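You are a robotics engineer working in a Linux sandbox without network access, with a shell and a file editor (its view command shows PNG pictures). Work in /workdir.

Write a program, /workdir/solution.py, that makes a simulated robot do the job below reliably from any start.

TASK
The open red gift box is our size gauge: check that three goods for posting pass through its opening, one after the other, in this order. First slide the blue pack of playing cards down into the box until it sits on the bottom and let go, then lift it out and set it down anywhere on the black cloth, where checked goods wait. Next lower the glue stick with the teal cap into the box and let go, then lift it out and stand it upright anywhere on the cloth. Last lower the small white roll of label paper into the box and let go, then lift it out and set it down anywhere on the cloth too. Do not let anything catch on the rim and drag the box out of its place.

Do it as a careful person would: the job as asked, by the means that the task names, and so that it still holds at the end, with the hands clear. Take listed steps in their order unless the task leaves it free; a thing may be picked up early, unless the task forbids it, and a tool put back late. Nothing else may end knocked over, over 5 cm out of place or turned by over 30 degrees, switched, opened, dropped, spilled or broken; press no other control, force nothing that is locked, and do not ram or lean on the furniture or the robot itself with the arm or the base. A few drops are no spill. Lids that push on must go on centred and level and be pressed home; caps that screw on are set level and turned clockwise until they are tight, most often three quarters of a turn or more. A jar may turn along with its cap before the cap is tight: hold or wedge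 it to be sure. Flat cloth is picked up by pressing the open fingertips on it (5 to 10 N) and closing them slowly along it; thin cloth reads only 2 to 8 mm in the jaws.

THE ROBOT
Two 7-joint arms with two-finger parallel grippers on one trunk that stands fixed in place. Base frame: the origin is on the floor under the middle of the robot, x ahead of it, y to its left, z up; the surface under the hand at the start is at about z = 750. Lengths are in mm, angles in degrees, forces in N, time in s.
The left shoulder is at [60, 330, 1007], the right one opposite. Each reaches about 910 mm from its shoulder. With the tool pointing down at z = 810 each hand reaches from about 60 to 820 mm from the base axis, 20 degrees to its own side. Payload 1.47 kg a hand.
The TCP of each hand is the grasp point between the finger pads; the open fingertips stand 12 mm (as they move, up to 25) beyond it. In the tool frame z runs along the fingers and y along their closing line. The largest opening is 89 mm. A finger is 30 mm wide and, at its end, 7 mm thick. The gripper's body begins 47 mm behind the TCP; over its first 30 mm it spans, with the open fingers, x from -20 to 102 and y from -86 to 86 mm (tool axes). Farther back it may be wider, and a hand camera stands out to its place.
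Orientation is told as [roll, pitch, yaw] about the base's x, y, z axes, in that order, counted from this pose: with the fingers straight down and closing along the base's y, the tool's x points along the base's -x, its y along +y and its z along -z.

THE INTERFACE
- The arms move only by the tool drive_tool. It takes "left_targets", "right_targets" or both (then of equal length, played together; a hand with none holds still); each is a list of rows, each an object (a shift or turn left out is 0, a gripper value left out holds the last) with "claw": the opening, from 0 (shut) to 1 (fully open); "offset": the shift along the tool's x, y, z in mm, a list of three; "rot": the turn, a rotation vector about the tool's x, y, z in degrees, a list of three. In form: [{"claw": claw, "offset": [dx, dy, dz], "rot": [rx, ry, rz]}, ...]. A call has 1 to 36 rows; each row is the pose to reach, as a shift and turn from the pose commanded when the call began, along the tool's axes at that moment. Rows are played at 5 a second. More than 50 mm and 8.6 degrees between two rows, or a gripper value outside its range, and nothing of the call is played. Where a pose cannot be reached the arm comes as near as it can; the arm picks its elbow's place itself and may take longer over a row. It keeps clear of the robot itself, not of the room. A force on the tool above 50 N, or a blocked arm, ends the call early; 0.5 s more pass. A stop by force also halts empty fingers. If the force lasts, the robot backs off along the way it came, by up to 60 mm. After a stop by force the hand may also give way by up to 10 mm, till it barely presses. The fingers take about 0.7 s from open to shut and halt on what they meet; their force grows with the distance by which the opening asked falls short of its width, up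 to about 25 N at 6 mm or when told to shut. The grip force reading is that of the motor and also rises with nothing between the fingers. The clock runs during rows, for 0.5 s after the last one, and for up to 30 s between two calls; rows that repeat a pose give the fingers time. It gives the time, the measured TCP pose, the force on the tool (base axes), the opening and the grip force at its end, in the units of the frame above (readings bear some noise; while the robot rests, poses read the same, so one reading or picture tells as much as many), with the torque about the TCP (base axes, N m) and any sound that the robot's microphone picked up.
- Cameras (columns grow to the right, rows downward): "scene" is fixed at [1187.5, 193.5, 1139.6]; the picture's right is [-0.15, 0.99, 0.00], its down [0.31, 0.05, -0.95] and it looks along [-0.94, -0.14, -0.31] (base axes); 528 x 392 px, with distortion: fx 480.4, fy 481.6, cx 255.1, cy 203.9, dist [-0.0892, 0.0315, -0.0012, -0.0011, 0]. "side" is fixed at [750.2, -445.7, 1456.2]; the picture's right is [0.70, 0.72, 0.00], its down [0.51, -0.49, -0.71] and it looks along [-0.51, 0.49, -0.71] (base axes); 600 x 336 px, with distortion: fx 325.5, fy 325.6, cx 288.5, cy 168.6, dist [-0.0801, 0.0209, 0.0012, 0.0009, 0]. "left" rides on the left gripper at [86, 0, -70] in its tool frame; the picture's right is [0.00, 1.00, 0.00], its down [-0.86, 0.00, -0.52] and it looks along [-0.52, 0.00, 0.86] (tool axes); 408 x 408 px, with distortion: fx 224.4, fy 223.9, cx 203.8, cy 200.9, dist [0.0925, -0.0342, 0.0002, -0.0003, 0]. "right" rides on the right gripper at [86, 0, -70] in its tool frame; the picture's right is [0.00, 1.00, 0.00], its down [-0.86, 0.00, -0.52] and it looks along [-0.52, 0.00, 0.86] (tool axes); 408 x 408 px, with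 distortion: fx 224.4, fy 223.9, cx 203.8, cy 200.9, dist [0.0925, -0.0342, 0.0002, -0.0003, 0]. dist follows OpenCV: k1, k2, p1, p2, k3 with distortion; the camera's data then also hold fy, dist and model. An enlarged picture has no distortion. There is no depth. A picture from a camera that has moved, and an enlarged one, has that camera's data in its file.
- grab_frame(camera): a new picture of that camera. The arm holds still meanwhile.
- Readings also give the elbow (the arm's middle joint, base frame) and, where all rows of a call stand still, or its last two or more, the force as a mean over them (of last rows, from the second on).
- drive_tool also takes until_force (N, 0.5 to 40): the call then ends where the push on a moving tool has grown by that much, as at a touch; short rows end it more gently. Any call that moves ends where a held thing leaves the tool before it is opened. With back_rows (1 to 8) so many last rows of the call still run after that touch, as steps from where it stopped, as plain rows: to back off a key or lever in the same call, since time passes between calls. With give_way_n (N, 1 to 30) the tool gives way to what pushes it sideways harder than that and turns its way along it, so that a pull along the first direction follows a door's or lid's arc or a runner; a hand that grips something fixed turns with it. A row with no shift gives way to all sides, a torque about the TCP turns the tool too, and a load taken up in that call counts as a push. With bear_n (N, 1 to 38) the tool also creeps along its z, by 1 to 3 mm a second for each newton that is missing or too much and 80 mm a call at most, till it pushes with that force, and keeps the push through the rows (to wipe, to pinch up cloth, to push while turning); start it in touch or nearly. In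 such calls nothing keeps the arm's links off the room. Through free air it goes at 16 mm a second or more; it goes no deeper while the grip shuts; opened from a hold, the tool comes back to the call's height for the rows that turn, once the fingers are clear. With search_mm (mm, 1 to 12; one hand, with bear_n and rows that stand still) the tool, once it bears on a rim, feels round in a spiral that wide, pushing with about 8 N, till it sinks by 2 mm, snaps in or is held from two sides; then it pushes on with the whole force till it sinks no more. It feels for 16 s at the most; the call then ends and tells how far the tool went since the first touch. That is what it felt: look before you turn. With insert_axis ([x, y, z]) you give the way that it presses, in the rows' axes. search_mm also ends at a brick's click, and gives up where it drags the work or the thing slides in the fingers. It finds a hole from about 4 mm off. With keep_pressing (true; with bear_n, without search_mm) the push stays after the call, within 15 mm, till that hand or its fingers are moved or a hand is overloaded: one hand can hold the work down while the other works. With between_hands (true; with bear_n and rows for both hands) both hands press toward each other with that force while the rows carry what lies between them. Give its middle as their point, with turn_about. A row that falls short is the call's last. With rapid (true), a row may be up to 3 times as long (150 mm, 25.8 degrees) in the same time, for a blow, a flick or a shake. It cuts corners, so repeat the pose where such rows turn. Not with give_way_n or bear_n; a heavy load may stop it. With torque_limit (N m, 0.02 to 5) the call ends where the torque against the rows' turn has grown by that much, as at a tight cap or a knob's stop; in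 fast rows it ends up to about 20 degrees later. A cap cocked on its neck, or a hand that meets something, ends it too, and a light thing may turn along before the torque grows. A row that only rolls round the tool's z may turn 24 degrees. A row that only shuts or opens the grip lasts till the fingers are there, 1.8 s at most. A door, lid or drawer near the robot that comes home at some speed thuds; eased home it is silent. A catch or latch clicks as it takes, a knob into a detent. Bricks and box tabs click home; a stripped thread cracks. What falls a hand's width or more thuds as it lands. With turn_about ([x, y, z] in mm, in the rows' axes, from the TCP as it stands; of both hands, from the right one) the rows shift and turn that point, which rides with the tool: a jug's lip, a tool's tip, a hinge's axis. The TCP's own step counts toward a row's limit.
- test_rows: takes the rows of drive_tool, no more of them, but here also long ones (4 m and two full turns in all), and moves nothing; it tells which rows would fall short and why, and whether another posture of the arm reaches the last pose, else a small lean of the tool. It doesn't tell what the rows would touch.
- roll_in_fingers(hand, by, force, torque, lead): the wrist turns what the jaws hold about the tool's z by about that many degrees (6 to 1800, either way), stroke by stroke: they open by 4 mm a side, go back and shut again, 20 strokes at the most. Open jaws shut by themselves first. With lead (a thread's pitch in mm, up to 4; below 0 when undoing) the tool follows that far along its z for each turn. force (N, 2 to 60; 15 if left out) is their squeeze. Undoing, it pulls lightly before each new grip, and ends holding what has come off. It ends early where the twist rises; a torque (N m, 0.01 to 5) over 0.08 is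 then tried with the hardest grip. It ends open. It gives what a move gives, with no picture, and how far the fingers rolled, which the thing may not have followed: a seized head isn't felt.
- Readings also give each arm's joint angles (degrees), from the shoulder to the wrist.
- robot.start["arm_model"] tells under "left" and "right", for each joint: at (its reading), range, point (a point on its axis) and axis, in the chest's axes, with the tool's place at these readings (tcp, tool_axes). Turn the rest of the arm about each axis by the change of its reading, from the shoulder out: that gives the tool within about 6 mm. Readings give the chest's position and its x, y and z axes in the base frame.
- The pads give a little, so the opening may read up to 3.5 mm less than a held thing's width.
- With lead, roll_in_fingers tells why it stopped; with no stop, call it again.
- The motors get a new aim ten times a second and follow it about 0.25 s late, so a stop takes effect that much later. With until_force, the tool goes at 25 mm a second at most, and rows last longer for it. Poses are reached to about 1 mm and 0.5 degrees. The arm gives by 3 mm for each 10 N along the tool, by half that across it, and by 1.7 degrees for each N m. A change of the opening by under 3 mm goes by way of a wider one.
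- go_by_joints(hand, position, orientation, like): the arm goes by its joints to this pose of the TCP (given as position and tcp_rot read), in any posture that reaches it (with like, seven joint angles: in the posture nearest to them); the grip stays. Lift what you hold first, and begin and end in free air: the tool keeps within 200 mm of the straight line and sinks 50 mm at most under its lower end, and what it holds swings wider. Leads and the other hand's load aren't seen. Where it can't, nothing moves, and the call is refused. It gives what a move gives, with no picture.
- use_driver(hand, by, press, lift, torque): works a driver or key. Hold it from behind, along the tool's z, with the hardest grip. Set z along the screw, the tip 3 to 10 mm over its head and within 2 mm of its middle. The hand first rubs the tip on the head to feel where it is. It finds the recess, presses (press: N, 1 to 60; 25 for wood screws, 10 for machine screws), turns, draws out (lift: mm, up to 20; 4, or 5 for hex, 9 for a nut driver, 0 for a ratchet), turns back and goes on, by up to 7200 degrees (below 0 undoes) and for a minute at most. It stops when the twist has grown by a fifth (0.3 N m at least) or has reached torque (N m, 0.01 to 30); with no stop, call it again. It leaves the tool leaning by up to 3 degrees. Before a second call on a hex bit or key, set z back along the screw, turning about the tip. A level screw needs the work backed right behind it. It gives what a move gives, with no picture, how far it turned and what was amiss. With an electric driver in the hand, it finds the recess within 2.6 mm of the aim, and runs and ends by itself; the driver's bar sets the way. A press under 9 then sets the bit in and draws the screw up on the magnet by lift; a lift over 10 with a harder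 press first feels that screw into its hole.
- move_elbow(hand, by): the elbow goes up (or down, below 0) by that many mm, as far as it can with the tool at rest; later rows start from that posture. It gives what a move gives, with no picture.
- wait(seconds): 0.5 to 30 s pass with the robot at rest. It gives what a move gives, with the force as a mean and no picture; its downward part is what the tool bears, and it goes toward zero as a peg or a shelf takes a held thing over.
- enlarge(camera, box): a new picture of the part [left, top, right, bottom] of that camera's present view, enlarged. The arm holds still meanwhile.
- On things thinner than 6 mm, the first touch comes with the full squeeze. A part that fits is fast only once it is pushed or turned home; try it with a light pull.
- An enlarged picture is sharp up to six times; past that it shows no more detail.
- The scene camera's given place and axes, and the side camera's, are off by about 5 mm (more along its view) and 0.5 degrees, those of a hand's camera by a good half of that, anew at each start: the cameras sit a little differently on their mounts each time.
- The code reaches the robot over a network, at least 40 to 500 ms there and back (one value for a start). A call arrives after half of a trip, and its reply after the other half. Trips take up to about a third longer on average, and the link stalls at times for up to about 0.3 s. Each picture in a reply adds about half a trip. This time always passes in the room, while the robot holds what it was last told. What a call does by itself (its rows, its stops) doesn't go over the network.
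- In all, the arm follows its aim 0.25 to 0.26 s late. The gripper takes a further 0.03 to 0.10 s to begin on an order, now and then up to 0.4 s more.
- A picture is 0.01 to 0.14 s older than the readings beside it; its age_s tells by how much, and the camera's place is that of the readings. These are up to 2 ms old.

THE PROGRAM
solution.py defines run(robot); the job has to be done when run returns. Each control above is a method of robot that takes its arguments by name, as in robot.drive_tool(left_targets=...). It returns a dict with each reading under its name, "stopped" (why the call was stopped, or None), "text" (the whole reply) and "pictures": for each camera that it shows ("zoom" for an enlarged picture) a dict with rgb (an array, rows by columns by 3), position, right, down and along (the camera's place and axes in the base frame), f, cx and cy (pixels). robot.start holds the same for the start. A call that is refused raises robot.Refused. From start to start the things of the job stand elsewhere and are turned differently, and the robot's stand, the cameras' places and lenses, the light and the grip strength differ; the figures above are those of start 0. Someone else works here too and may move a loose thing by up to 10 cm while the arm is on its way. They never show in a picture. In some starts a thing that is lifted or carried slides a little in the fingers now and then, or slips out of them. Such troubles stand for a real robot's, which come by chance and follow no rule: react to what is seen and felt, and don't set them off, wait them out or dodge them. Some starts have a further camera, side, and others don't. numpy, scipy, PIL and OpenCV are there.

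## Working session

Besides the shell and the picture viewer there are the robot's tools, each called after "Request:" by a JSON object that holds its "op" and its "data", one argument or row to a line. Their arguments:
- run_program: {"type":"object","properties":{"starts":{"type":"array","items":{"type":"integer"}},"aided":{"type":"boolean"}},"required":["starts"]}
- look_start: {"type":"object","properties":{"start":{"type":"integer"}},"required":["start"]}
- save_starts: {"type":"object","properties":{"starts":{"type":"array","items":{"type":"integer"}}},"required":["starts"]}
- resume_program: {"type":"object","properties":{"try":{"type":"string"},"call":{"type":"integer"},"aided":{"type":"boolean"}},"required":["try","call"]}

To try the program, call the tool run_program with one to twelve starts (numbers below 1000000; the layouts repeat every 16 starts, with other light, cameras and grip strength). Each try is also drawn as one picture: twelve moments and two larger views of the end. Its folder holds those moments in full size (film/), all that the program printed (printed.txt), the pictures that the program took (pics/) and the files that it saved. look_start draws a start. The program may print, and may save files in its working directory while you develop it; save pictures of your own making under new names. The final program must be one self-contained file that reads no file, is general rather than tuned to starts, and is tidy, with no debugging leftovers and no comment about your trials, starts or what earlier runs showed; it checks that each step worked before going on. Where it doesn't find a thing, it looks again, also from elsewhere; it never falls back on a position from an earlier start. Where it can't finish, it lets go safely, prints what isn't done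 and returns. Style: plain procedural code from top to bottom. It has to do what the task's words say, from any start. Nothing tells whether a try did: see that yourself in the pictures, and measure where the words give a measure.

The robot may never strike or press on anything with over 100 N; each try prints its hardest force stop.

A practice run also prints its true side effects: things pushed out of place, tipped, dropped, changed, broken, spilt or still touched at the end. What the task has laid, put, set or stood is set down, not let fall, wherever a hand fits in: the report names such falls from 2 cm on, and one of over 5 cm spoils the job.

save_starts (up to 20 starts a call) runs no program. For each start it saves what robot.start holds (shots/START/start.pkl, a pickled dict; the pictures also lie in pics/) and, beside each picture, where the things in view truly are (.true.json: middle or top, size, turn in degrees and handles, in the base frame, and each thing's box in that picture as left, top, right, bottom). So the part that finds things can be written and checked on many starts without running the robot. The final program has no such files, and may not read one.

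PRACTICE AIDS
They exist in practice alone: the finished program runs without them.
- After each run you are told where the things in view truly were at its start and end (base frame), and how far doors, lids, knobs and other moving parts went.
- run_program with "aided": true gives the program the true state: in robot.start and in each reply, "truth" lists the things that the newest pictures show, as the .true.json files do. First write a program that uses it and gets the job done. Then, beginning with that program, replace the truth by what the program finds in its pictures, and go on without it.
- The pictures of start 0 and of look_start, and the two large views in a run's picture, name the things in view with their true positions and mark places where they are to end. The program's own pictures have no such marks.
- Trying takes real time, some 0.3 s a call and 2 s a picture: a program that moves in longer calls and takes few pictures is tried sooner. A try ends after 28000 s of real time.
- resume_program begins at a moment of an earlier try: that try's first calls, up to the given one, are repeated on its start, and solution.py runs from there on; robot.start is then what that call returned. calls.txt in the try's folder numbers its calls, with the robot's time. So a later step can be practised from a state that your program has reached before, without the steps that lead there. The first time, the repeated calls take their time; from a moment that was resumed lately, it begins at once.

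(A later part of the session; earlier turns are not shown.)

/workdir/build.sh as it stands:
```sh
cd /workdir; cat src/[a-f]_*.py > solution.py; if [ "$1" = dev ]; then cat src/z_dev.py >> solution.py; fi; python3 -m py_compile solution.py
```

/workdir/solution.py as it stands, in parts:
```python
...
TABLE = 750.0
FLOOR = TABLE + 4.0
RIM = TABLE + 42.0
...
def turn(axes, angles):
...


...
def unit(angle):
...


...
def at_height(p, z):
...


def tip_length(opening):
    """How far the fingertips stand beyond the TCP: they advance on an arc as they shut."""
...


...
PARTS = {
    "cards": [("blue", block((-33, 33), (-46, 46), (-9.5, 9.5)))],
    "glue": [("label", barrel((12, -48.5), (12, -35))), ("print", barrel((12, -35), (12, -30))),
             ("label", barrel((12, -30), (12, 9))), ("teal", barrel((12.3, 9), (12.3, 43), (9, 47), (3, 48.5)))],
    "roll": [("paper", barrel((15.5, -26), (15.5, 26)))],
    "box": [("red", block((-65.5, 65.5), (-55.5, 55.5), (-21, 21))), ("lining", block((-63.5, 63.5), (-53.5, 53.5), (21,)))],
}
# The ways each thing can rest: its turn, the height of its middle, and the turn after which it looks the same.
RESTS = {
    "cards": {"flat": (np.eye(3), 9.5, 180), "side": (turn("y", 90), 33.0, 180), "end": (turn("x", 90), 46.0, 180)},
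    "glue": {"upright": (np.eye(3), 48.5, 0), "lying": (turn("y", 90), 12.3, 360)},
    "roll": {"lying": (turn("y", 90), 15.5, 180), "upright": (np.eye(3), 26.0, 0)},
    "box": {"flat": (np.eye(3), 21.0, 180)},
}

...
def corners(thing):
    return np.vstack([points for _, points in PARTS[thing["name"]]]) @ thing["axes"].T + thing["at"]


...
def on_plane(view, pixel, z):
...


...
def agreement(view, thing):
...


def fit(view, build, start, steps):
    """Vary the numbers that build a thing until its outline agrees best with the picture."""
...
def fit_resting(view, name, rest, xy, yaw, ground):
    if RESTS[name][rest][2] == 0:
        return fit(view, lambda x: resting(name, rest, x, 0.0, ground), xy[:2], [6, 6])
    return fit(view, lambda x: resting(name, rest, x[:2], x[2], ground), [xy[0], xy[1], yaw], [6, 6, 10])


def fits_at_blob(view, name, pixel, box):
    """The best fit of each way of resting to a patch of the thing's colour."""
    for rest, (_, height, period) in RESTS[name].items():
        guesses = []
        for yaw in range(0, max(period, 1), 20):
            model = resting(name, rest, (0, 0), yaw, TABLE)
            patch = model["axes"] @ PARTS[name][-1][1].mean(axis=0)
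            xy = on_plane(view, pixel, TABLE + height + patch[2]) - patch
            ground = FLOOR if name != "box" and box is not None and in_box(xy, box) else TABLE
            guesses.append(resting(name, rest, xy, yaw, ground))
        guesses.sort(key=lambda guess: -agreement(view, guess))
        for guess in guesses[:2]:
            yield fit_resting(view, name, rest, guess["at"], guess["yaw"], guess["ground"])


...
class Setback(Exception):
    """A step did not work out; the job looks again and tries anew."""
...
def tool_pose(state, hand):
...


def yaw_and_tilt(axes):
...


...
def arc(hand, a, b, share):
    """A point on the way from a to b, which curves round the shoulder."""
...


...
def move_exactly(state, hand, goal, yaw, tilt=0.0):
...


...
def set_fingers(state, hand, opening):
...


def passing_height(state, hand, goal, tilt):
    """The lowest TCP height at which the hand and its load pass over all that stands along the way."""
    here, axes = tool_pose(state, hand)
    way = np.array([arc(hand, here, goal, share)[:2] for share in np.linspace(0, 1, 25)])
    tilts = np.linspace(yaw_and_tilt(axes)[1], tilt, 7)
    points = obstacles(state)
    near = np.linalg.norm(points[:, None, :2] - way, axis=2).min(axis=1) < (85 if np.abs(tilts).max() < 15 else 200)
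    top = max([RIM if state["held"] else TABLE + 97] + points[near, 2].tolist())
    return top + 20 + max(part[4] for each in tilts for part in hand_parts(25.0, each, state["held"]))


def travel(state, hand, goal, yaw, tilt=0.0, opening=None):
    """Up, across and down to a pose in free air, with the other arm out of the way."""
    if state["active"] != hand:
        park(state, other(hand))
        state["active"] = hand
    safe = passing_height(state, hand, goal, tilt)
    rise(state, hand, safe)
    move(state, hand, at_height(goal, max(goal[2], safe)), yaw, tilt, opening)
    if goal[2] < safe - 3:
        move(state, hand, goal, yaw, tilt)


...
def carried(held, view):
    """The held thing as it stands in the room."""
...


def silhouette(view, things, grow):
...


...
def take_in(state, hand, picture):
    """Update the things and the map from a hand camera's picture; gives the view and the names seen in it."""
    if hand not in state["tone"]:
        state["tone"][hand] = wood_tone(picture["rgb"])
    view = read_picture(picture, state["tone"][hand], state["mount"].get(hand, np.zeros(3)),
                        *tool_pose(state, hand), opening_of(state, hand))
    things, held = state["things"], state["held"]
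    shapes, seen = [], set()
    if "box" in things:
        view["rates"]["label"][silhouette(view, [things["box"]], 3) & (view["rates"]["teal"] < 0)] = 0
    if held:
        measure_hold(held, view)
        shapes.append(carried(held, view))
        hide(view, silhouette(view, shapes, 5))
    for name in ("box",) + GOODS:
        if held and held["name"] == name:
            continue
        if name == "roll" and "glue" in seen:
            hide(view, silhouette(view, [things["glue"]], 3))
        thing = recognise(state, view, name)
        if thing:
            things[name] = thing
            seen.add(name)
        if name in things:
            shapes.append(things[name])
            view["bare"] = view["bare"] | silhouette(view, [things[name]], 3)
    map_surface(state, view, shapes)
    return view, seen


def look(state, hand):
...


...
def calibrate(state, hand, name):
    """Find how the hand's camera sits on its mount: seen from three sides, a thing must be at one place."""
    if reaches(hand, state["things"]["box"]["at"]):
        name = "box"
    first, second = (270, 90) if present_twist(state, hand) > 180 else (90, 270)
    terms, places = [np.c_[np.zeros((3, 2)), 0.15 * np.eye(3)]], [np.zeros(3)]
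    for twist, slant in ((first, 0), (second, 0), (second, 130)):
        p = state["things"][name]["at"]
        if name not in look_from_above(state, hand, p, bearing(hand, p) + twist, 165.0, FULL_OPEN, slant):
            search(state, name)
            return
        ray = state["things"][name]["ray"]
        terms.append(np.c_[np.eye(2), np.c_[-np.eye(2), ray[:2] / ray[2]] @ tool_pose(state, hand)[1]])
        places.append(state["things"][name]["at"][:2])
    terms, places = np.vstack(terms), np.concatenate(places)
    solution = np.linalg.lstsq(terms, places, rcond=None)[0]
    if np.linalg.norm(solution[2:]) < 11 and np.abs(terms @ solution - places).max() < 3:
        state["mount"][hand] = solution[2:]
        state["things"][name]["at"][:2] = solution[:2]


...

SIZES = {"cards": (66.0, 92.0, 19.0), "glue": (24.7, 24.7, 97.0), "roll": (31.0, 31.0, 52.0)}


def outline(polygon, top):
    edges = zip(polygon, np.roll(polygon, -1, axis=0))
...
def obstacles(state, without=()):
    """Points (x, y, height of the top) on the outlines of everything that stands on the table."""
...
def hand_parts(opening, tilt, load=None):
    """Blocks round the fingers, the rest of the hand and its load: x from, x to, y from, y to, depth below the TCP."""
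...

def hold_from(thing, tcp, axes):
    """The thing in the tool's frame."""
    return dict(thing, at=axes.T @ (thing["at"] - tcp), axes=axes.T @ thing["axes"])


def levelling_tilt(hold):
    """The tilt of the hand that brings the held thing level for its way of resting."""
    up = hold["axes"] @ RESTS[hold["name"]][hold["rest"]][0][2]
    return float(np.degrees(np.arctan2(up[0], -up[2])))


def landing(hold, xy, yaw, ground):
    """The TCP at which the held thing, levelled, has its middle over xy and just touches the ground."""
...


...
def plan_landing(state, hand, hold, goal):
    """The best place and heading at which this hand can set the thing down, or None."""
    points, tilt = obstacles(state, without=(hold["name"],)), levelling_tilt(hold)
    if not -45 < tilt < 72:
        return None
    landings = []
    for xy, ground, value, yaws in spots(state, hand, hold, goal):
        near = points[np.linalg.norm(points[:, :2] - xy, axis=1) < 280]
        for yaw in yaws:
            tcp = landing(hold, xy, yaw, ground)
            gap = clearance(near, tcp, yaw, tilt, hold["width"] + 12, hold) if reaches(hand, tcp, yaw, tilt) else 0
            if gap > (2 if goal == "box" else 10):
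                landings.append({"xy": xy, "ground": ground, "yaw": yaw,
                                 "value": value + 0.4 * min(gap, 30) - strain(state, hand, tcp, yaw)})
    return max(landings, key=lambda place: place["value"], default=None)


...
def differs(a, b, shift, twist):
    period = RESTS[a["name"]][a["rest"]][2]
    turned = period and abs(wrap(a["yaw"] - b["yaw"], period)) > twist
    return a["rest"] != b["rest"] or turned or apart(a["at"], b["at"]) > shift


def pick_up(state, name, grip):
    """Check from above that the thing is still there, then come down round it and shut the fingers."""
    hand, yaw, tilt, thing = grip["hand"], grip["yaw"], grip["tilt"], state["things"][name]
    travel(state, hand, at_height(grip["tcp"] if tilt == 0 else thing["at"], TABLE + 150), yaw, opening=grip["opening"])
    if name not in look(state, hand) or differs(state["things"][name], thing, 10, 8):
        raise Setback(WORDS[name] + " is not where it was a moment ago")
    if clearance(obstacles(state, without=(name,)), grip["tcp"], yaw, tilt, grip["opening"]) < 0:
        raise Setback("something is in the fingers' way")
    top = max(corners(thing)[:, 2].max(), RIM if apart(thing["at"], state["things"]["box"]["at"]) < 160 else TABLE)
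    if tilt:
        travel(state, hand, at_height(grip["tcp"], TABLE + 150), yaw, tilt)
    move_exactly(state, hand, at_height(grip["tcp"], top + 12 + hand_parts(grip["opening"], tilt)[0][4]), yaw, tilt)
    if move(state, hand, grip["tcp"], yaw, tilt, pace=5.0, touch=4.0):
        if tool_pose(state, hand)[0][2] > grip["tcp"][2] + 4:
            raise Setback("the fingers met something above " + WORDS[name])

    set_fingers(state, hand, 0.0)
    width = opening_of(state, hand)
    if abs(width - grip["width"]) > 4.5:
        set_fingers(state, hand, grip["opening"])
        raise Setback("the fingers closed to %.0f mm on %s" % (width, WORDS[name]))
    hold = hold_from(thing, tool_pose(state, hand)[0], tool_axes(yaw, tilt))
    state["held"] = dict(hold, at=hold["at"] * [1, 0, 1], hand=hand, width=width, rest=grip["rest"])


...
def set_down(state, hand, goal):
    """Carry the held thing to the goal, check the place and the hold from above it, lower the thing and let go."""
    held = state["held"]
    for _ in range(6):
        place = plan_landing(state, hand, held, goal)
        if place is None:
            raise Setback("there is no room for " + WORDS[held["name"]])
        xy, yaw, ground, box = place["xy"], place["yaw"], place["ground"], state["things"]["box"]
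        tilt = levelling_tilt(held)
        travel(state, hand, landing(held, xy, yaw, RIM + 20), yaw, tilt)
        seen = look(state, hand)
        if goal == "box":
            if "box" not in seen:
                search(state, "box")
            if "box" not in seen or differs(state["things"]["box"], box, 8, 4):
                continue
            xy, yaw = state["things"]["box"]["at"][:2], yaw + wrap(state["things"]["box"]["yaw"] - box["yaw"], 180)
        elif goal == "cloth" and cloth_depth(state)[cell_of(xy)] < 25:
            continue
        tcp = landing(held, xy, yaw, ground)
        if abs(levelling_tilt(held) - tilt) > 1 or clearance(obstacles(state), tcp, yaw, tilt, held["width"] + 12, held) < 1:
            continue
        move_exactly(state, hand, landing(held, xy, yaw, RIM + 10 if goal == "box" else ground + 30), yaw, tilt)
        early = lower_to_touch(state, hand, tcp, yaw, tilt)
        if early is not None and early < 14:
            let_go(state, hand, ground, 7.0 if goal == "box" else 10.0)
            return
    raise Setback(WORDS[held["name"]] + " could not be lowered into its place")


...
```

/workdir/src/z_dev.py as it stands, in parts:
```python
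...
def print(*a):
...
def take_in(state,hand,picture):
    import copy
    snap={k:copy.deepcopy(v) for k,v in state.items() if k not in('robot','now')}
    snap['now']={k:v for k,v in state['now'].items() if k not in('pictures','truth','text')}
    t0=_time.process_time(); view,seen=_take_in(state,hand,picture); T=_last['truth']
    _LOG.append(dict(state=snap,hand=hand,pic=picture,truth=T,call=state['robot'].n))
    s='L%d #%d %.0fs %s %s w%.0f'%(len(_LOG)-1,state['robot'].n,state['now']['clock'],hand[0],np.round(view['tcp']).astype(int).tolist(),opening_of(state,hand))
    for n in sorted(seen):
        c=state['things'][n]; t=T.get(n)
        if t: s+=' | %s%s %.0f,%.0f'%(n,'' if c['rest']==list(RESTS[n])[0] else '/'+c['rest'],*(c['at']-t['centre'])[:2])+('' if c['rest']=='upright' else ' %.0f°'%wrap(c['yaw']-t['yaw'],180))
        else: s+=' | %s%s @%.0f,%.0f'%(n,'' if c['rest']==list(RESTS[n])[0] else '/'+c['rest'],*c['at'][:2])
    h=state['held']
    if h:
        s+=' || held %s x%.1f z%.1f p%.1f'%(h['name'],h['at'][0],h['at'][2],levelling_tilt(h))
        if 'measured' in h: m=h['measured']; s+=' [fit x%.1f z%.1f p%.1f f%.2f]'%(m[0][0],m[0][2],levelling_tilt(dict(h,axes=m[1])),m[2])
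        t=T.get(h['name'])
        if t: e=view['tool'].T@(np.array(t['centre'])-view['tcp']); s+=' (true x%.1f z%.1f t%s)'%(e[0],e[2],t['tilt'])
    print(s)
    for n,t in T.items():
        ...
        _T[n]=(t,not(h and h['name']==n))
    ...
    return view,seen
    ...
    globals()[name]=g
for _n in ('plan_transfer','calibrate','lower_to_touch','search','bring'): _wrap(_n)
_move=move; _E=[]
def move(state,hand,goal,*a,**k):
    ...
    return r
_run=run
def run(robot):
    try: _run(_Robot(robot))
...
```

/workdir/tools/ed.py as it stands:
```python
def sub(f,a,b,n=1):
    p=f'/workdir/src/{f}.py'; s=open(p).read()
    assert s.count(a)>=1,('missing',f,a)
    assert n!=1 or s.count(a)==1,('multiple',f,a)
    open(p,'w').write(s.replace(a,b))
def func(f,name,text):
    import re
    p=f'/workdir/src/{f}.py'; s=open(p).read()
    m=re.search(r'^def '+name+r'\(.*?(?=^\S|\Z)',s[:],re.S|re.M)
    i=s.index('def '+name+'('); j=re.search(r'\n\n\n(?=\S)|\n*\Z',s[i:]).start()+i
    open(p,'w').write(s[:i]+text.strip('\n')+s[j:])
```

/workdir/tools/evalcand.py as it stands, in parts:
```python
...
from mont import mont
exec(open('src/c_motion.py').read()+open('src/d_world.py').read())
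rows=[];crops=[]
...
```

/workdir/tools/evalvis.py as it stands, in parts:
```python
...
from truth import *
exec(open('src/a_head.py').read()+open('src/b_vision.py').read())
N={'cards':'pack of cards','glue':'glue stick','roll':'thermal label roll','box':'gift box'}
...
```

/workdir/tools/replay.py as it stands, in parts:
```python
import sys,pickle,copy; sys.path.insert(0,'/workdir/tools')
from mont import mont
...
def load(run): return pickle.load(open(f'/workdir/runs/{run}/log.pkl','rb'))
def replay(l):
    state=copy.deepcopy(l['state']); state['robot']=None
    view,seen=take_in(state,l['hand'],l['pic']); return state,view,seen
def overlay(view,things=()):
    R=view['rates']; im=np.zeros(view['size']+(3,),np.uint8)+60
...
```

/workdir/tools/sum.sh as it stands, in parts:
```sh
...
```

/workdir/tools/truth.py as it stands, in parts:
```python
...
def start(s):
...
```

View /workdir/out/a.png

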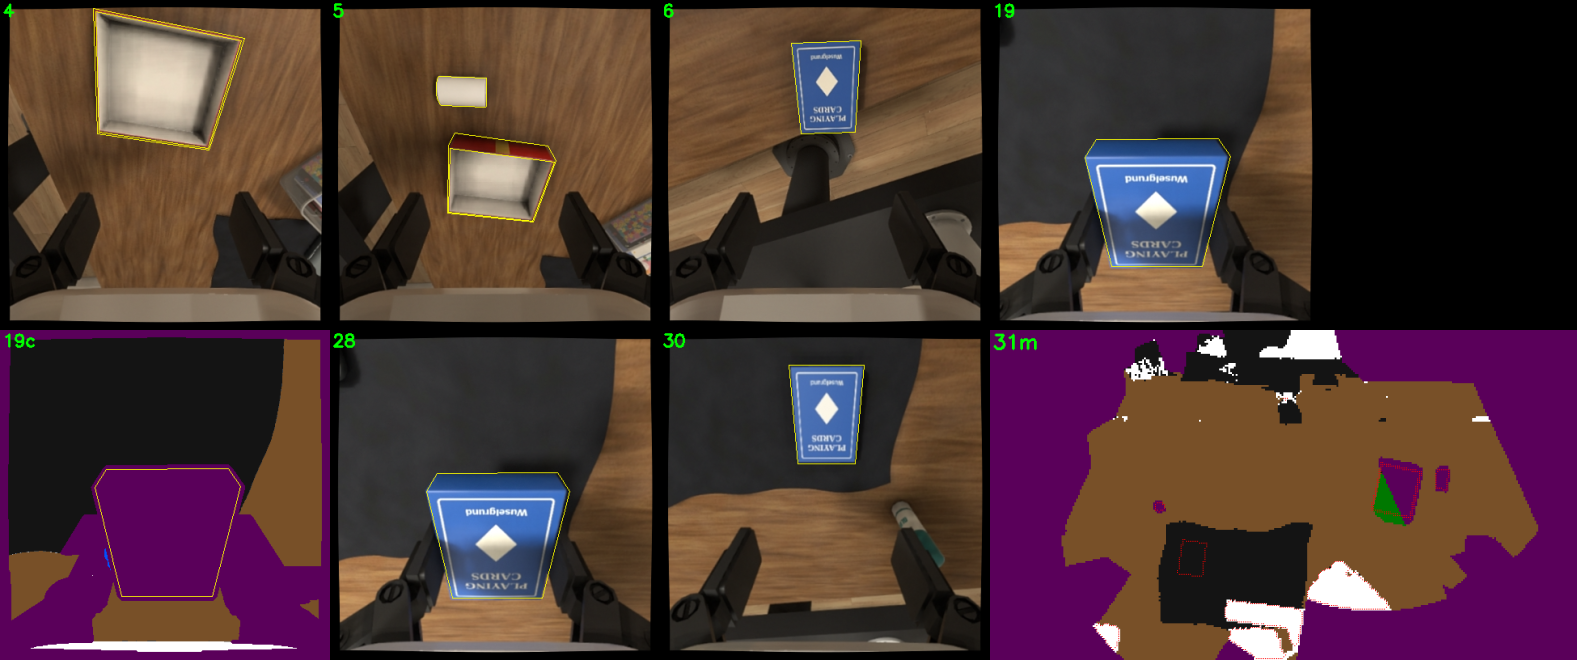

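```bash
cd /workdir; cat > /tmp/e.py <<'E'
import sys; sys.path.insert(0,'/workdir/tools')
from ed import *
sub('a_head','''# The ways each thing can rest: its turn, the height of its middle, and the turn after which it looks the same.
RESTS = {
    "cards": {"flat": (np.eye(3), 9.5, 180), "side": (turn("y", 90), 33.0, 180), "end": (turn("x", 90), 46.0, 180)},
    "glue": {"upright": (np.eye(3), 48.5, 0), "lying": (turn("y", 90), 12.3, 360)},
    "roll": {"lying": (turn("y", 90), 15.5, 180), "upright": (np.eye(3), 26.0, 0)},
    "box": {"flat": (np.eye(3), 21.0, 180)},
}''','''CORNERS = {name: np.vstack([points for _, points in parts]) for name, parts in PARTS.items()}
SIZES = {"cards": (66.0, 92.0, 19.0), "glue": (24.7, 24.7, 97.0), "roll": (31.0, 31.0, 52.0)}
# The ways each thing can rest, the usual one first: its axes, and the turn after which it looks the same.
RESTS = {
    "cards": {"flat": (np.eye(3), 180), "side": (turn("y", 90), 180), "end": (turn("x", 90), 180)},
    "glue": {"upright": (np.eye(3), 0), "lying": (turn("y", 90), 360)},
    "roll": {"lying": (turn("y", 90), 180), "upright": (np.eye(3), 0)},
    "box": {"flat": (np.eye(3), 180)},
}
# How far each good may slide down in the fingers and still hang in them.
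SAG = {"cards": 18.0, "glue": 50.0, "roll": 16.0}''')
sub('e_plan','''SIZES = {"cards": (66.0, 92.0, 19.0), "glue": (24.7, 24.7, 97.0), "roll": (31.0, 31.0, 52.0)}


''','')
func('a_head','resting','''
def resting(name, rest, xy, yaw, ground, lean=(0.0, 0.0)):
    """A thing that rests at a place, level or leaning, as a record with its middle and axes."""
    axes = turn("ZYX", [yaw, *lean]) @ RESTS[name][rest][0]
    return {"name": name, "rest": rest, "yaw": float(yaw), "ground": ground, "lean": tuple(lean),
            "at": at_height(xy, ground - (CORNERS[name] @ axes[2]).min()), "axes": axes}
''')
sub('a_head','return np.vstack([points for _, points in PARTS[thing["name"]]]) @ thing["axes"].T','return CORNERS[thing["name"]] @ thing["axes"].T')
sub('b_vision','if RESTS[name][rest][2] == 0:','if RESTS[name][rest][1] == 0:')
sub('b_vision','for rest, (_, height, period) in RESTS[name].items():','for rest, (_, period) in RESTS[name].items():')
sub('b_vision','on_plane(view, pixel, TABLE + height + patch[2])','on_plane(view, pixel, model["at"][2] + patch[2])')
sub('f_job','period = RESTS[a["name"]][a["rest"]][2]','period = RESTS[a["name"]][a["rest"]][1]')
func('c_motion','passing_height','''
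def passing_height(state, hand, goal, tilt):
    """The lowest TCP height at which the hand passes over all along its way, even if its load slides."""
    here, axes = tool_pose(state, hand)
    way = np.array([arc(hand, here, goal, share)[:2] for share in np.linspace(0, 1, 25)])
    tilts = np.linspace(yaw_and_tilt(axes)[1], tilt, 7)
    points, held = obstacles(state), state["held"]
    near = np.linalg.norm(points[:, None, :2] - way, axis=2).min(axis=1) < (85 if np.abs(tilts).max() < 15 else 200)
    top = max([TABLE + (20 if held else 97)] + points[near, 2].tolist())
    depth = max(part[4] for each in tilts for part in hand_parts(25.0, each, held))
    return top + depth + (max(20.0, SAG[held["name"]] - held["slid"] + 5) if held else 20.0)
''')
func('d_world','measure_hold','''
def measure_hold(held, view, may_swing):
    """Follow how the held thing has slid or swung between the fingers; small differences are the camera's own."""
    down = view["tool"].T @ [0, 0, -1.0]
    pads = np.array([0, 0, tip_length(held["width"]) - 12])

    def build(x):
        swing = turn("y", np.clip(x[3], -45, 45) if may_swing else 0.0)
        shift = x[0] * down + np.clip(x[1], -12, 12) * np.cross([0, 1, 0], down) + [0, np.clip(x[2], -3, 3), 0]
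        return carried(dict(held, at=pads + swing @ (held["at"] - pads) + shift, axes=swing @ held["axes"]), view)

    slide = max(np.arange(-held["slid"] - 4, SAG[held["name"]] - held["slid"] + 4, 3.0),
                key=lambda slide: agreement(view, build([slide, 0, 0, 0])))
    thing = max((fit(view, build, [slide, 0, 0, swing], [3, 3, 2, 5]) for swing in (0, -15, 15)), key=lambda t: t["score"])
    at, axes = view["tool"].T @ (thing["at"] - view["tcp"]) * [1, 0, 1], view["tool"].T @ thing["axes"]
    swung = np.degrees(Rotation.from_matrix(axes @ held["axes"].T).magnitude())
    held["measured"] = at, axes, thing["fill"]
    if thing["fill"] < 0.6:
        return
    if swung > (7 if held["name"] == "glue" else 3.5):
        held["axes"] = axes
    elif np.all(np.abs(at - held["at"]) < [3.5, 1, 6]):
        return
    held.update(slid=held["slid"] + (at - held["at"]) @ down, at=at)
''')
sub('d_world','''    if "box" in things:
        view["rates"]["label"][silhouette(view, [things["box"]], 3) & (view["rates"]["teal"] < 0)] = 0
    if held:
        measure_hold(held, view)
''','''    boxed = silhouette(view, [things["box"]] if "box" in things else [], 3)
    view["rates"]["label"][boxed & (view["rates"]["teal"] < 0)] = 0
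    if held:
        # Against the white lining, the glue stick shows too little of itself to tell a swing.
        if held["name"] != "roll":
            measure_hold(held, view, held["name"] == "cards" or not boxed[silhouette(view, [carried(held, view)], 3)].any())
''')
sub('d_world','for twist, slant in ((first, 0), (second, 0), (second, 130)):','for twist, slant in [(first, 0), (second, 0)] + [(second, 130)] * (name == "box"):')
sub('d_world','seen from three sides','seen from several sides')
sub('e_plan','    if not -45 < tilt < 72:','    if not -45 < tilt < 72 or (goal == "box" and abs(tilt) > 20):')
func('e_plan','hold_from','''
def hold_from(thing, tcp, axes):
    """The thing in the tool's frame, once the shutting fingers have centred and squared it."""
    local = axes.T @ thing["axes"]
    across = local[:, np.argmax(np.abs(local[1]))]
    square = Rotation.align_vectors([[0, np.sign(across[1]), 0]], [across])[0].as_matrix()
    return dict(thing, at=axes.T @ (thing["at"] - tcp) * [1, 0, 1], axes=square @ local, slid=0.0)
''')
sub('f_job','dict(hold, at=hold["at"] * [1, 0, 1], hand=hand,','dict(hold, hand=hand,')
func('f_job','lower_to_touch','''
def lower_to_touch(state, hand, xy, yaw, tilt, ground):
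    """Lower the load gently until it bears. Tells whether it then stands on the ground, and not on something else."""
    held = state["held"]
    tcp = landing(held, xy, yaw, ground)
    move_exactly(state, hand, at_height(tcp, tool_pose(state, hand)[0][2]), yaw, tilt)
    for height, pace, force in ((RIM - ground + 6, 5.0, 3.0), (6.0, 5.0, 3.0), (-15.0, 1.5, 2.5)):
        if tool_pose(state, hand)[0][2] > tcp[2] + height and move(state, hand, tcp + [0, 0, height], yaw, tilt, pace=pace, touch=force):
            break
    else:
        return False
    if tool_pose(state, hand)[0][2] - tcp[2] > 14:
        look(state, hand)
    return tool_pose(state, hand)[0][2] - landing(held, xy, yaw, ground)[2] <= 14
''')
sub('f_job','''        move_exactly(state, hand, landing(held, xy, yaw, RIM + 10 if goal == "box" else ground + 30), yaw, tilt)
        early = lower_to_touch(state, hand, tcp, yaw, tilt)
        if early is not None and early < 14:
''','''        if lower_to_touch(state, hand, xy, yaw, tilt, ground):
''')
sub('f_job','landing(held, xy, yaw, RIM + 20), yaw, tilt)','landing(held, xy, yaw, RIM + 20 if goal == "box" else ground + 40), yaw, tilt)')
# travel: the way down ends at a touch if something is held
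sub('c_motion','''    move(state, hand, at_height(goal, max(goal[2], safe)), yaw, tilt, opening)
    if goal[2] < safe - 3:
        move(state, hand, goal, yaw, tilt)''','''    move(state, hand, at_height(goal, max(goal[2], safe)), yaw, tilt, opening, pace=36.0 if state["held"] else 46.0)
    if goal[2] < safe - 3 and not state["held"]:
        move(state, hand, goal, yaw, tilt)''')
sub('c_motion','"""Up, across and down to a pose in free air, with the other arm out of the way."""','"""Up, across and down to a pose in free air, with the other arm out of the way. A load stays at passing height."""')
sub('f_job','landing(held, xy, yaw, RIM + 20 if goal == "box" else ground + 40), yaw, tilt)','landing(held, xy, yaw, ground + 40), yaw, tilt)')
s=open('/workdir/src/z_dev.py').read()
s=s.replace("'calibrate','lower_to_touch','search','bring'","'calibrate','search','bring'")
s=s.replace("_run=run\n",'''_ltt=lower_to_touch
def lower_to_touch(state,hand,xy,yaw,tilt,ground):
    h=state['held']
    if _last.get('fault')==h['name'] and ground==FLOOR:
        _last['fault']=None; rng=_last['rng']
        d=rng.uniform(*FAULT_R)*unit(rng.uniform(0,360)); p=tool_pose(state,hand)[0]+d
        print('   FAULT drop',h['name'],np.round(d))
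        move(state,hand,p,yaw+rng.uniform(-30,30),tilt+(rng.uniform(-8,8) if h['name']=='glue' else 0))
        state['robot'].drive_tool(**{hand+'_targets':[{'claw':min(1,(h['width']+25)/89)}]*3})
        set_fingers(state,hand,0)
    z=landing(h,xy,yaw,ground)[2]; r=_ltt(state,hand,xy,yaw,tilt,ground)
    print('   lower_to_touch',hand,'->','%.1f%s'%(tool_pose(state,hand)[0][2]-z,'' if r else 'X')); return r
FAULTS=[]; FAULT_R=(0,60)
#FAULTS
_bring=bring
def bring(state,name,goal):
    if not FAULTS: return _bring(state,name,goal)
    _last['rng']=np.random.default_rng(int(abs(state['robot'].start['left_position'][1])*100+abs(state['robot'].start['left_wrist_force'][0])*1e4))
    for n in FAULTS:
        _last['fault']=n; _bring(state,n,'box'); _bring(state,n,'cloth')
    raise Setback('fault practice over')
_run=run
''')
open('/workdir/src/z_dev.py','w').write(s)
open('/workdir/build.sh','w').write('''cd /workdir; cat src/[a-f]_*.py > solution.py; if [ "$1" = dev ]; then sed "s/^#FAULTS/$2/" src/z_dev.py >> solution.py; fi; python3 -m py_compile solution.py
''')
s=open('/workdir/tools/replay.py').read().replace("state['robot']=None","state['robot']=None\n    if state['held']: state['held'].setdefault('slid',0.0)\n    for t in state['things'].values(): t.setdefault('lean',(0,0))")
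open('/workdir/tools/replay.py','w').write(s)
E
python3 /tmp/e.py; sh build.sh dev "FAULTS=['glue']*4"; cat > tools/evalhold.py <<'E'
import sys; sys.path.insert(0,'/workdir/tools')
from replay import *
import replay as R
R.recognise=lambda *a:None
for run in sys.argv[2:]:
  L=load(run); o=run
  for i,l in enumerate(L):
    h0=l['state']['held']
    if not h0 or h0['name']!=sys.argv[1]: continue
    state,view,seen=replay(l); h=state['held']; m=h['measured']; t=l['truth'][h0['name']]; e=view['tool'].T@(np.array(t['centre'])-view['tcp'])
    o+=' | %d dx%.1f dz%.1f p%.0f/%d f%.2f s%.0f'%(i,m[0][0]-e[0],m[0][2]-e[2],levelling_tilt(dict(h,axes=m[1]))-yaw_and_tilt(view['tool'])[1],t['tilt'],m[2],h['slid'])
  print(o)
E
python3 tools/evalhold.py glue $(cd runs; ls -d 00[67]*)
```

```text
006_start0 | 16 dx-2.7 dz1.7 p-0/0 f0.96 s0 | 20 dx-1.9 dz0.9 p0/0 f0.96 s0
006_start1 | 17 dx-6.6 dz4.9 p0/1 f0.98 s5 | 24 dx-3.3 dz1.3 p-2/0 f0.98 s0
006_start2 | 17 dx-4.1 dz3.1 p-0/1 f0.96 s0 | 21 dx-1.6 dz1.6 p-2/0 f0.96 s0
006_start3 | 24 dx-7.1 dz5.8 p-0/0 f0.97 s5 | 28 dx-5.7 dz4.6 p-3/1 f0.96 s0
007_start10 | 19 dx-2.2 dz0.2 p-0/0 f0.95 s40 | 20 dx-1.3 dz-1.7 p-0/1 f0.95 s38 | 21 dx-3.2 dz-0.6 p1/1 f0.95 s39 | 22 dx-0.7 dz-0.8 p-2/1 f0.98 s39 | 33 dx1.1 dz-0.8 p1/0 f0.98 s0 | 37 dx-8.1 dz4.9 p0/0 f0.98 s5 | 41 dx-3.9 dz3.4 p-3/1 f0.95 s0
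007_start11 | 20 dx-2.1 dz1.4 p-0/0 f0.94 s0 | 24 dx-4.3 dz5.4 p-3/1 f0.98 s5
007_start4 | 20 dx-3.4 dz1.8 p-0/0 f0.96 s0 | 24 dx-1.1 dz0.5 p0/0 f0.96 s0
007_start5 | 20 dx-7.6 dz5.8 p-0/1 f0.97 s6 | 24 dx-8.0 dz7.7 p-5/0 f0.96 s8
007_start6 | 26 dx-5.9 dz3.7 p0/1 f0.99 s3 | 30 dx-1.1 dz0.5 p-2/0 f0.97 s0
007_start7 | 18 dx-4.3 dz2.8 p-0/0 f0.98 s3 | 22 dx-3.8 dz4.2 p-4/0 f0.98 s0
007_start8 | 16 dx-4.4 dz2.0 p0/0 f0.96 s0 | 20 dx-5.3 dz4.1 p-4/0 f0.98 s4
007_start9 | 33 dx-1.7 dz6.5 p-2/0 f0.96 s0 | 37 dx-5.4 dz5.2 p-0/1 f0.99 s5 | 41 dx-2.7 dz2.9 p-3/0 f0.98 s0
```

```bash
cd /workdir; python3 - <<'E'
import sys; sys.path.insert(0,'/workdir/tools')
from ed import *
sub('d_world','np.clip(x[1], -12, 12) * np.cross','np.clip(x[1], -play, play) * np.cross')
sub('d_world','''    pads = np.array([0, 0, tip_length(held["width"]) - 12])
''','''    pads = np.array([0, 0, tip_length(held["width"]) - 12])
    play = 12.0 if held["name"] == "cards" else 0.0
''')
E
sh build.sh dev "FAULTS=['glue']*4"; python3 tools/evalhold.py glue $(cd runs; ls -d 00[67]*) | sed 's/dx[-0-9.]* //g'
```

```text
006_start0 | 16 dz0.4 p-0/0 f0.94 s0 | 20 dz0.8 p0/0 f0.96 s0
006_start1 | 17 dz0.7 p0/1 f0.92 s0 | 24 dz-0.4 p-2/0 f0.97 s0
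006_start2 | 17 dz1.7 p-0/1 f0.93 s0 | 21 dz0.6 p-2/0 f0.94 s0
006_start3 | 24 dz2.3 p-0/0 f0.92 s0 | 28 dz0.9 p-1/1 f0.92 s0
007_start10 | 19 dz-1.5 p-0/0 f0.92 s39 | 20 dz-2.5 p-0/1 f0.94 s37 | 21 dz-3.1 p1/1 f0.92 s36 | 22 dz-1.7 p-2/1 f0.98 s38 | 33 dz-1.0 p1/0 f0.98 s0 | 37 dz1.0 p0/0 f0.92 s0 | 41 dz1.2 p-2/1 f0.93 s0
007_start11 | 20 dz0.5 p-0/0 f0.92 s0 | 24 dz1.0 p-1/1 f0.93 s0
007_start4 | 20 dz0.2 p-0/0 f0.94 s0 | 24 dz0.5 p0/0 f0.96 s0
007_start5 | 20 dz1.5 p-0/1 f0.90 s0 | 24 dz-0.6 p-1/0 f0.88 s0
007_start6 | 26 dz-0.6 p0/1 f0.93 s0 | 30 dz-0.5 p-1/0 f0.96 s0
007_start7 | 18 dz-0.0 p-0/0 f0.94 s0 | 22 dz0.0 p-2/0 f0.94 s0
007_start8 | 16 dz-0.6 p0/0 f0.92 s0 | 20 dz-0.1 p-2/0 f0.93 s0
007_start9 | 33 dz4.9 p-1/0 f0.94 s0 | 37 dz0.7 p-0/1 f0.94 s0 | 41 dz0.1 p-2/0 f0.96 s0
```

Request:
{"op": "run_program", "data": {
  "starts": [0,2,3],
  "aided": true
}}

```text
start 0: the program ran to its end; ended at 467 s after 268 calls; force stops 0; side effects: none; picture: runs/008_start0/film.png
truly, at the start (base frame, mm): pack of cards middle [464.0, -29.0, 759.0], turned -4.0 degrees; gift box top [444.0, 118.0, 754.0], turned 100.0 degrees; work cloth middle [667.0, -89.0, 751.0]; glue stick middle [325.0, -118.0, 798.0], turned 27.0 degrees; gift box middle [444.0, 118.0, 771.0], turned 100.0 degrees; thermal label roll middle [357.0, 321.0, 766.0], turned -59.0 degrees; checked sticker pack middle [706.0, 240.0, 777.0], turned -135.0 degrees; rosebud sticker pack middle [715.0, 253.0, 777.0], turned -135.0 degrees; star sticker book middle [715.0, 239.0, 775.0], turned -135.0 degrees; posy sticker pack middle [718.0, 246.0, 778.0], turned -135.0 degrees; tulip sticker pack middle [716.0, 258.0, 776.0], turned -135.0 degrees; pebble sticker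 pack middle [727.0, 203.0, 783.0], turned -135.0 degrees; night sticker pack middle [714.0, 265.0, 771.0], turned -135.0 degrees; lilac sticker pack middle [711.0, 268.0, 769.0], turned -135.0 degrees; pond sticker pack middle [711.0, 270.0, 769.0], turned -135.0 degrees; sprig sticker pack middle [720.0, 253.0, 776.0], turned -135.0 degrees
truly, at the end (base frame, mm): pack of cards middle [464.0, -29.0, 759.0], turned -4.0 degrees; gift box top [444.0, 118.0, 754.0], turned 100.0 degrees; work cloth middle [667.0, -89.0, 751.0]; glue stick middle [615.0, 36.0, 800.0], turned 158.0 degrees; gift box middle [444.0, 118.0, 771.0], turned 100.0 degrees; thermal label roll middle [357.0, 321.0, 766.0], turned -59.0 degrees; pen case lid middle [761.0, 4.0, 772.0], turned to -0.0 degrees (shut 0.0, open 115.0); pen case middle [761.0, 4.0, 757.0], turned -90.0 degrees; rosy sticker pack middle [738.0, 189.0, 789.0], turned -135.0 degrees; eraser middle [839.0, 20.0, 756.0], turned -72.0 degrees; landscape sticker pack middle [742.0, 196.0, 788.0], turned -135.0 degrees; mini glue bottle middle [828.0, 67.0, 761.0], turned -156.0 degrees; pebble sticker pack middle [727.0, 203.0, 783.0], turned -135.0 degrees; memo flag pack middle [791.0, 126.0, 751.0], turned -161.0 degrees; narrow dotted washi tape middle [841.0, 149.0, 813.0], turned -59.0 degrees; memo block middle [825.0, 91.0, 752.0], turned -164.0 degrees
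truly, parts that move: pen case lid turns from 0 (shut) to 115 (open) degrees: -0 at the start, -0 to -0 on the way, -0 at the end
Giving up: fault practice over
Not done: bringing the pack of cards to the box
Not done: bringing the pack of cards to the cloth
Not done: bringing the glue stick to the box
Not done: bringing the glue stick to the cloth
Not done: bringing the label roll to the box
Not done: bringing the label roll to the cloth

start 2: the program ran to its end; ended at 443 s after 249 calls; force stops 0; side effects: none; picture: runs/008_start2/film.png
truly, at the start (base frame, mm): pack of cards middle [406.0, -133.0, 759.0], turned 105.0 degrees; gift box top [449.0, 61.0, 754.0], turned -166.0 degrees; work cloth middle [717.0, -139.0, 751.0]; glue stick middle [459.0, -382.0, 798.0], turned -49.0 degrees; gift box middle [449.0, 61.0, 771.0], turned -166.0 degrees; thermal label roll middle [541.0, 271.0, 766.0], turned -33.0 degrees; checked sticker pack middle [756.0, 190.0, 777.0], turned -135.0 degrees; star sticker book middle [764.0, 189.0, 775.0], turned -135.0 degrees; rosebud sticker pack middle [765.0, 203.0, 777.0], turned -135.0 degrees; posy sticker pack middle [768.0, 196.0, 778.0], turned -135.0 degrees; tulip sticker pack middle [766.0, 208.0, 776.0], turned -135.0 degrees; night sticker pack middle [764.0, 215.0, 771.0], turned -135.0 degrees; lilac sticker pack middle [761.0, 218.0, 769.0], turned -135.0 degrees; pebble sticker pack middle [777.0, 153.0, 783.0], turned -135.0 degrees; pond sticker pack middle [761.0, 220.0, 769.0], turned -135.0 degrees; sprig sticker pack middle [770.0, 203.0, 776.0], turned -135.0 degrees
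truly, at the end (base frame, mm): pack of cards middle [406.0, -133.0, 759.0], turned 105.0 degrees; gift box top [449.0, 61.0, 754.0], turned -166.0 degrees; work cloth middle [717.0, -139.0, 751.0]; glue stick middle [650.0, -256.0, 800.0], turned -153.0 degrees; gift box middle [449.0, 61.0, 771.0], turned -166.0 degrees; thermal label roll middle [541.0, 271.0, 766.0], turned -33.0 degrees; pen case lid middle [811.0, -46.0, 772.0], turned to -0.0 degrees (shut 0.0, open 115.0); pen case middle [811.0, -46.0, 757.0], turned -90.0 degrees; eraser middle [889.0, -30.0, 756.0], turned -72.0 degrees; open-fronted desk box middle [969.0, -87.0, 782.0], turned -91.0 degrees; mini memo pad middle [912.0, -28.0, 755.0], turned -72.0 degrees; mini glue bottle middle [878.0, 17.0, 761.0], turned -156.0 degrees; wide cloud washi tape middle [962.0, 12.0, 829.0], turned -72.0 degrees; memo block middle [875.0, 41.0, 752.0], turned -164.0 degrees; memo flag pack middle [841.0, 76.0, 751.0], turned -161.0 degrees; wide moss washi tape middle [940.0, 47.0, 809.0], turned -95.0 degrees
truly, parts that move: pen case lid turns from 0 (shut) to 115 (open) degrees: -0 at the start, -0 to -0 on the way, -0 at the end; resin lamp drawer slides from 0 (shut) to 105 (open) mm: 0 at the start, 0 to 0 on the way, 0 at the end
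Giving up: fault practice over
Not done: bringing the pack of cards to the box
Not done: bringing the pack of cards to the cloth
Not done: bringing the glue stick to the box
Not done: bringing the glue stick to the cloth
Not done: bringing the label roll to the box
Not done: bringing the label roll to the cloth

start 3: the program ran to its end; ended at 794 s after 369 calls; force stops 0; side effects: none; picture: runs/008_start3/film.png
truly, at the start (base frame, mm): pack of cards middle [386.0, -247.0, 759.0], turned -136.0 degrees; gift box top [412.0, 39.0, 754.0], turned 10.0 degrees; work cloth middle [717.0, -189.0, 751.0]; glue stick middle [354.0, -152.0, 798.0], turned 124.0 degrees; gift box middle [412.0, 39.0, 771.0], turned 10.0 degrees; thermal label roll middle [407.0, 441.0, 766.0], turned -99.0 degrees; checked sticker pack middle [756.0, 140.0, 777.0], turned -135.0 degrees; rosebud sticker pack middle [765.0, 153.0, 777.0], turned -135.0 degrees; star sticker book middle [764.0, 139.0, 775.0], turned -135.0 degrees; tulip sticker pack middle [766.0, 158.0, 776.0], turned -135.0 degrees; posy sticker pack middle [768.0, 146.0, 778.0], turned -135.0 degrees; lilac sticker pack middle [761.0, 168.0, 769.0], turned -135.0 degrees; pond sticker pack middle [761.0, 170.0, 769.0], turned -135.0 degrees; night sticker pack middle [764.0, 165.0, 771.0], turned -135.0 degrees; sprig sticker pack middle [770.0, 153.0, 776.0], turned -135.0 degrees; pebble sticker pack middle [777.0, 103.0, 783.0], turned -135.0 degrees
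truly, at the end (base frame, mm): pack of cards middle [386.0, -247.0, 759.0], turned -136.0 degrees; gift box top [412.0, 39.0, 754.0], turned 10.0 degrees; work cloth middle [717.0, -189.0, 751.0]; glue stick middle [657.0, -303.0, 800.0], turned 9.0 degrees; gift box middle [412.0, 39.0, 771.0], turned 10.0 degrees; thermal label roll middle [407.0, 441.0, 766.0], turned -99.0 degrees; pen case lid middle [811.0, -96.0, 772.0], turned to -0.0 degrees (shut 0.0, open 115.0); eraser middle [889.0, -80.0, 756.0], turned -72.0 degrees; open-fronted desk box middle [968.0, -137.0, 782.0], turned -91.0 degrees
truly, parts that move: pen case lid turns from 0 (shut) to 115 (open) degrees: -0 at the start, -0 to -0 on the way, -0 at the end; resin lamp drawer slides from 0 (shut) to 105 (open) mm: 0 at the start, 0 to 0 on the way, 0 at the end
Giving up: fault practice over
Not done: bringing the pack of cards to the box
Not done: bringing the pack of cards to the cloth
Not done: bringing the glue stick to the box
Not done: bringing the glue stick to the cloth
Not done: bringing the label roll to the box
Not done: bringing the label roll to the cloth
```

```bash
cd /workdir; sh tools/sum.sh 008 | cut -c1-120 | uniq | head -90
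```

```text
== 008_start0 looks 71
   FAULT drop glue [-30.  33.   0.]
Setback: the glue stick slipped out of the fingers
   search glue -> None 
   FAULT drop glue [ -3. -14.   0.]
Setback: the glue stick slipped out of the fingers
   search glue -> None 
   plan glue box -> left table/lying yaw143 tilt0 open49 v7.4
   plan glue box -> left table/lying yaw144 tilt0 open49 v9.3
   plan glue box -> left shared/upright yaw107 tilt-25 open49 v14.5
   plan glue box -> left shared/upright yaw106 tilt-25 open49 v14.5
   #132 STOP 241.9 stopped in row 9 (left hand): the held thing left the tool; the commanded pose is now the 
Setback: the glue stick slipped out of the fingers
   #133 move err 4.1 [ 379.   86. 1010.] [54.8, -15.4, -15.1, 125.2, -4.2, 69.6, 3.9]
   MOVED glue [345.0, -135.0, 798.0] -> [383.0, -78.0, 798.0] 28.0 0
   search glue -> None 
   FAULT drop glue [10. 12.  0.]
Setback: the glue stick slipped out of the fingers
   search glue -> None 
   FAULT drop glue [-16.   2.   0.]
Setback: the glue stick slipped out of the fingers
   search glue -> None 
Giving up: fault practice over
    L28 held glue x24.6 z-1.3 p-21.9 [fit x24.6 z-1.3 p-21.9 f0.96] (true x24.5 z-3.5 t66)
    L29 held glue x20.8 z-7.3 p5.4 [fit x20.8 z-7.3 p5.4 f0.99] (true x24.5 z-4.0 t88)
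    L30 held glue x20.8 z-7.3 p5.4 [fit x19.0 z-2.1 p2.0 f0.63] (true x24.9 z-3.2 t61)
0.2 -1.0 2.5 2.6 0.1 -0.8 -0.1 -1.1 0.9 1.9 
== 008_start2 looks 62
   FAULT drop glue [-14.  40.   0.]
Setback: the glue stick slipped out of the fingers
   search glue -> None 
   plan glue box -> right table/lying yaw92 tilt0 open32 v3.4
   plan glue box -> right table/lying yaw93 tilt0 open32 v3.8
   plan glue box -> right shared/upright yaw51 tilt-25 open49 v14.5
   FAULT drop glue [15.  2.  0.]
Setback: the glue stick slipped out of the fingers
   search glue -> None 
   FAULT drop glue [  3. -11.   0.]
Setback: the glue stick slipped out of the fingers
   search glue -> None 
   FAULT drop glue [-20.   6.   0.]
Setback: the glue stick slipped out of the fingers
   search glue -> None 
Giving up: fault practice over
    L12 held glue x0.3 z15.4 p0.0 [fit x0.2 z16.4 p0.5 f0.94] (true x-1.5 z15.8 t90)
0.0 2.0 0.0 -1.3 -0.2 1.7 -0.2 -1.0 0.0 1.4 
== 008_start3 looks 92
   search roll -> None 
   #10 move err 4.4 [370.  77. 915.] [120.1, 67.8, -98.1, 107.7, 66.2, 90.6, 53.8]
   FAULT drop glue [-8.  7.  0.]
Setback: the glue stick slipped out of the fingers
   search glue -> None 
   FAULT drop glue [-35.  42.   0.]
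Setback: the glue stick slipped out of the fingers
   search glue -> None 
   plan glue box -> left shared/upright yaw-263 tilt55 open49 v14.3
   plan glue box -> left shared/upright yaw-83 tilt-25 open49 v14.3
   plan glue box -> left shared/upright yaw-82 tilt-25 open49 v14.5
   FAULT drop glue [-13.   8.   0.]
Setback: the glue stick slipped out of the fingers
   search glue -> None 
   #205 STOP 439.5 stopped in row 11 (left hand): the held thing left the tool; the commanded pose is now the
Setback: the glue stick slipped out of the fingers
   MOVED glue [636.0, -45.0, 800.0] -> [503.0, -71.0, 763.0] 175.0 90
   search glue -> None 
   plan glue box -> left shared/upright yaw85 tilt-25 open49 v14.3
   plan glue box -> left shared/upright yaw84 tilt-25 open49 v14.5
Setback: the glue stick slipped out of the fingers
   #238 STOP 509.9 stopped in row 1 (left hand): the held thing left the tool; the commanded pose is now the 
Setback: the arm was stopped on its way: stopped in row 1 (left hand): the held thing left the tool; the commanded pose 
   MOVED glue [520.0, -136.0, 798.0] -> [503.0, -58.0, 763.0] -169.0 90
   search glue -> None 
   plan glue box -> left table/lying yaw-258 tilt0 open49 v14.4
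   plan glue box -> left table/lying yaw-258 tilt0 open49 v14.5
   plan glue box -> right shared/upright yaw-90 tilt-25 open49 v9.0
   plan glue box -> right shared/upright yaw270 tilt-25 open49 v9.6
   FAULT drop glue [-1.  1.  0.]
Setback: the glue stick slipped out of the fingers
   search glue -> None 
   plan glue box -> right table/lying yaw-62 tilt0 open32 v-1.3
   plan glue box -> right table/lying yaw-61 tilt0 open32 v0.5
   plan glue box -> right shared/upright yaw-82 tilt-25 open49 v9.6
   plan glue box -> right shared/upright yaw-81 tilt-25 open49 v9.6
Giving up: fault practice over
    L15 held glue x-0.7 z25.3 p0.0 [fit x-0.7 z25.5 p-0.0 f0.94] (true x2.4 z25.1 t0)
    L42 held glue x-0.0 z25.7 p0.0 [fit x-0.0 z25.7 p0.0 f0.94] (true x3.9 z24.6 t0)
    L46 held glue x-0.2 z24.2 p0.0 [fit x-0.2 z27.1 p-0.0 f0.91] (true x3.8 z25.5 t0)
    L50 held glue x-0.1 z25.2 p0.0 [fit x-0.1 z27.1 p-0.3 f0.92] (true x3.8 z25.3 t0)
    L65 held glue x0.1 z15.3 p0.0 [fit x0.1 z16.3 p0.0 f0.71] (true x5.0 z15.1 t90)
    L78 held glue x13.2 z15.8 p0.0 [fit x13.2 z17.0 p1.5 f0.85] (true x12.8 z15.6 t90)
```

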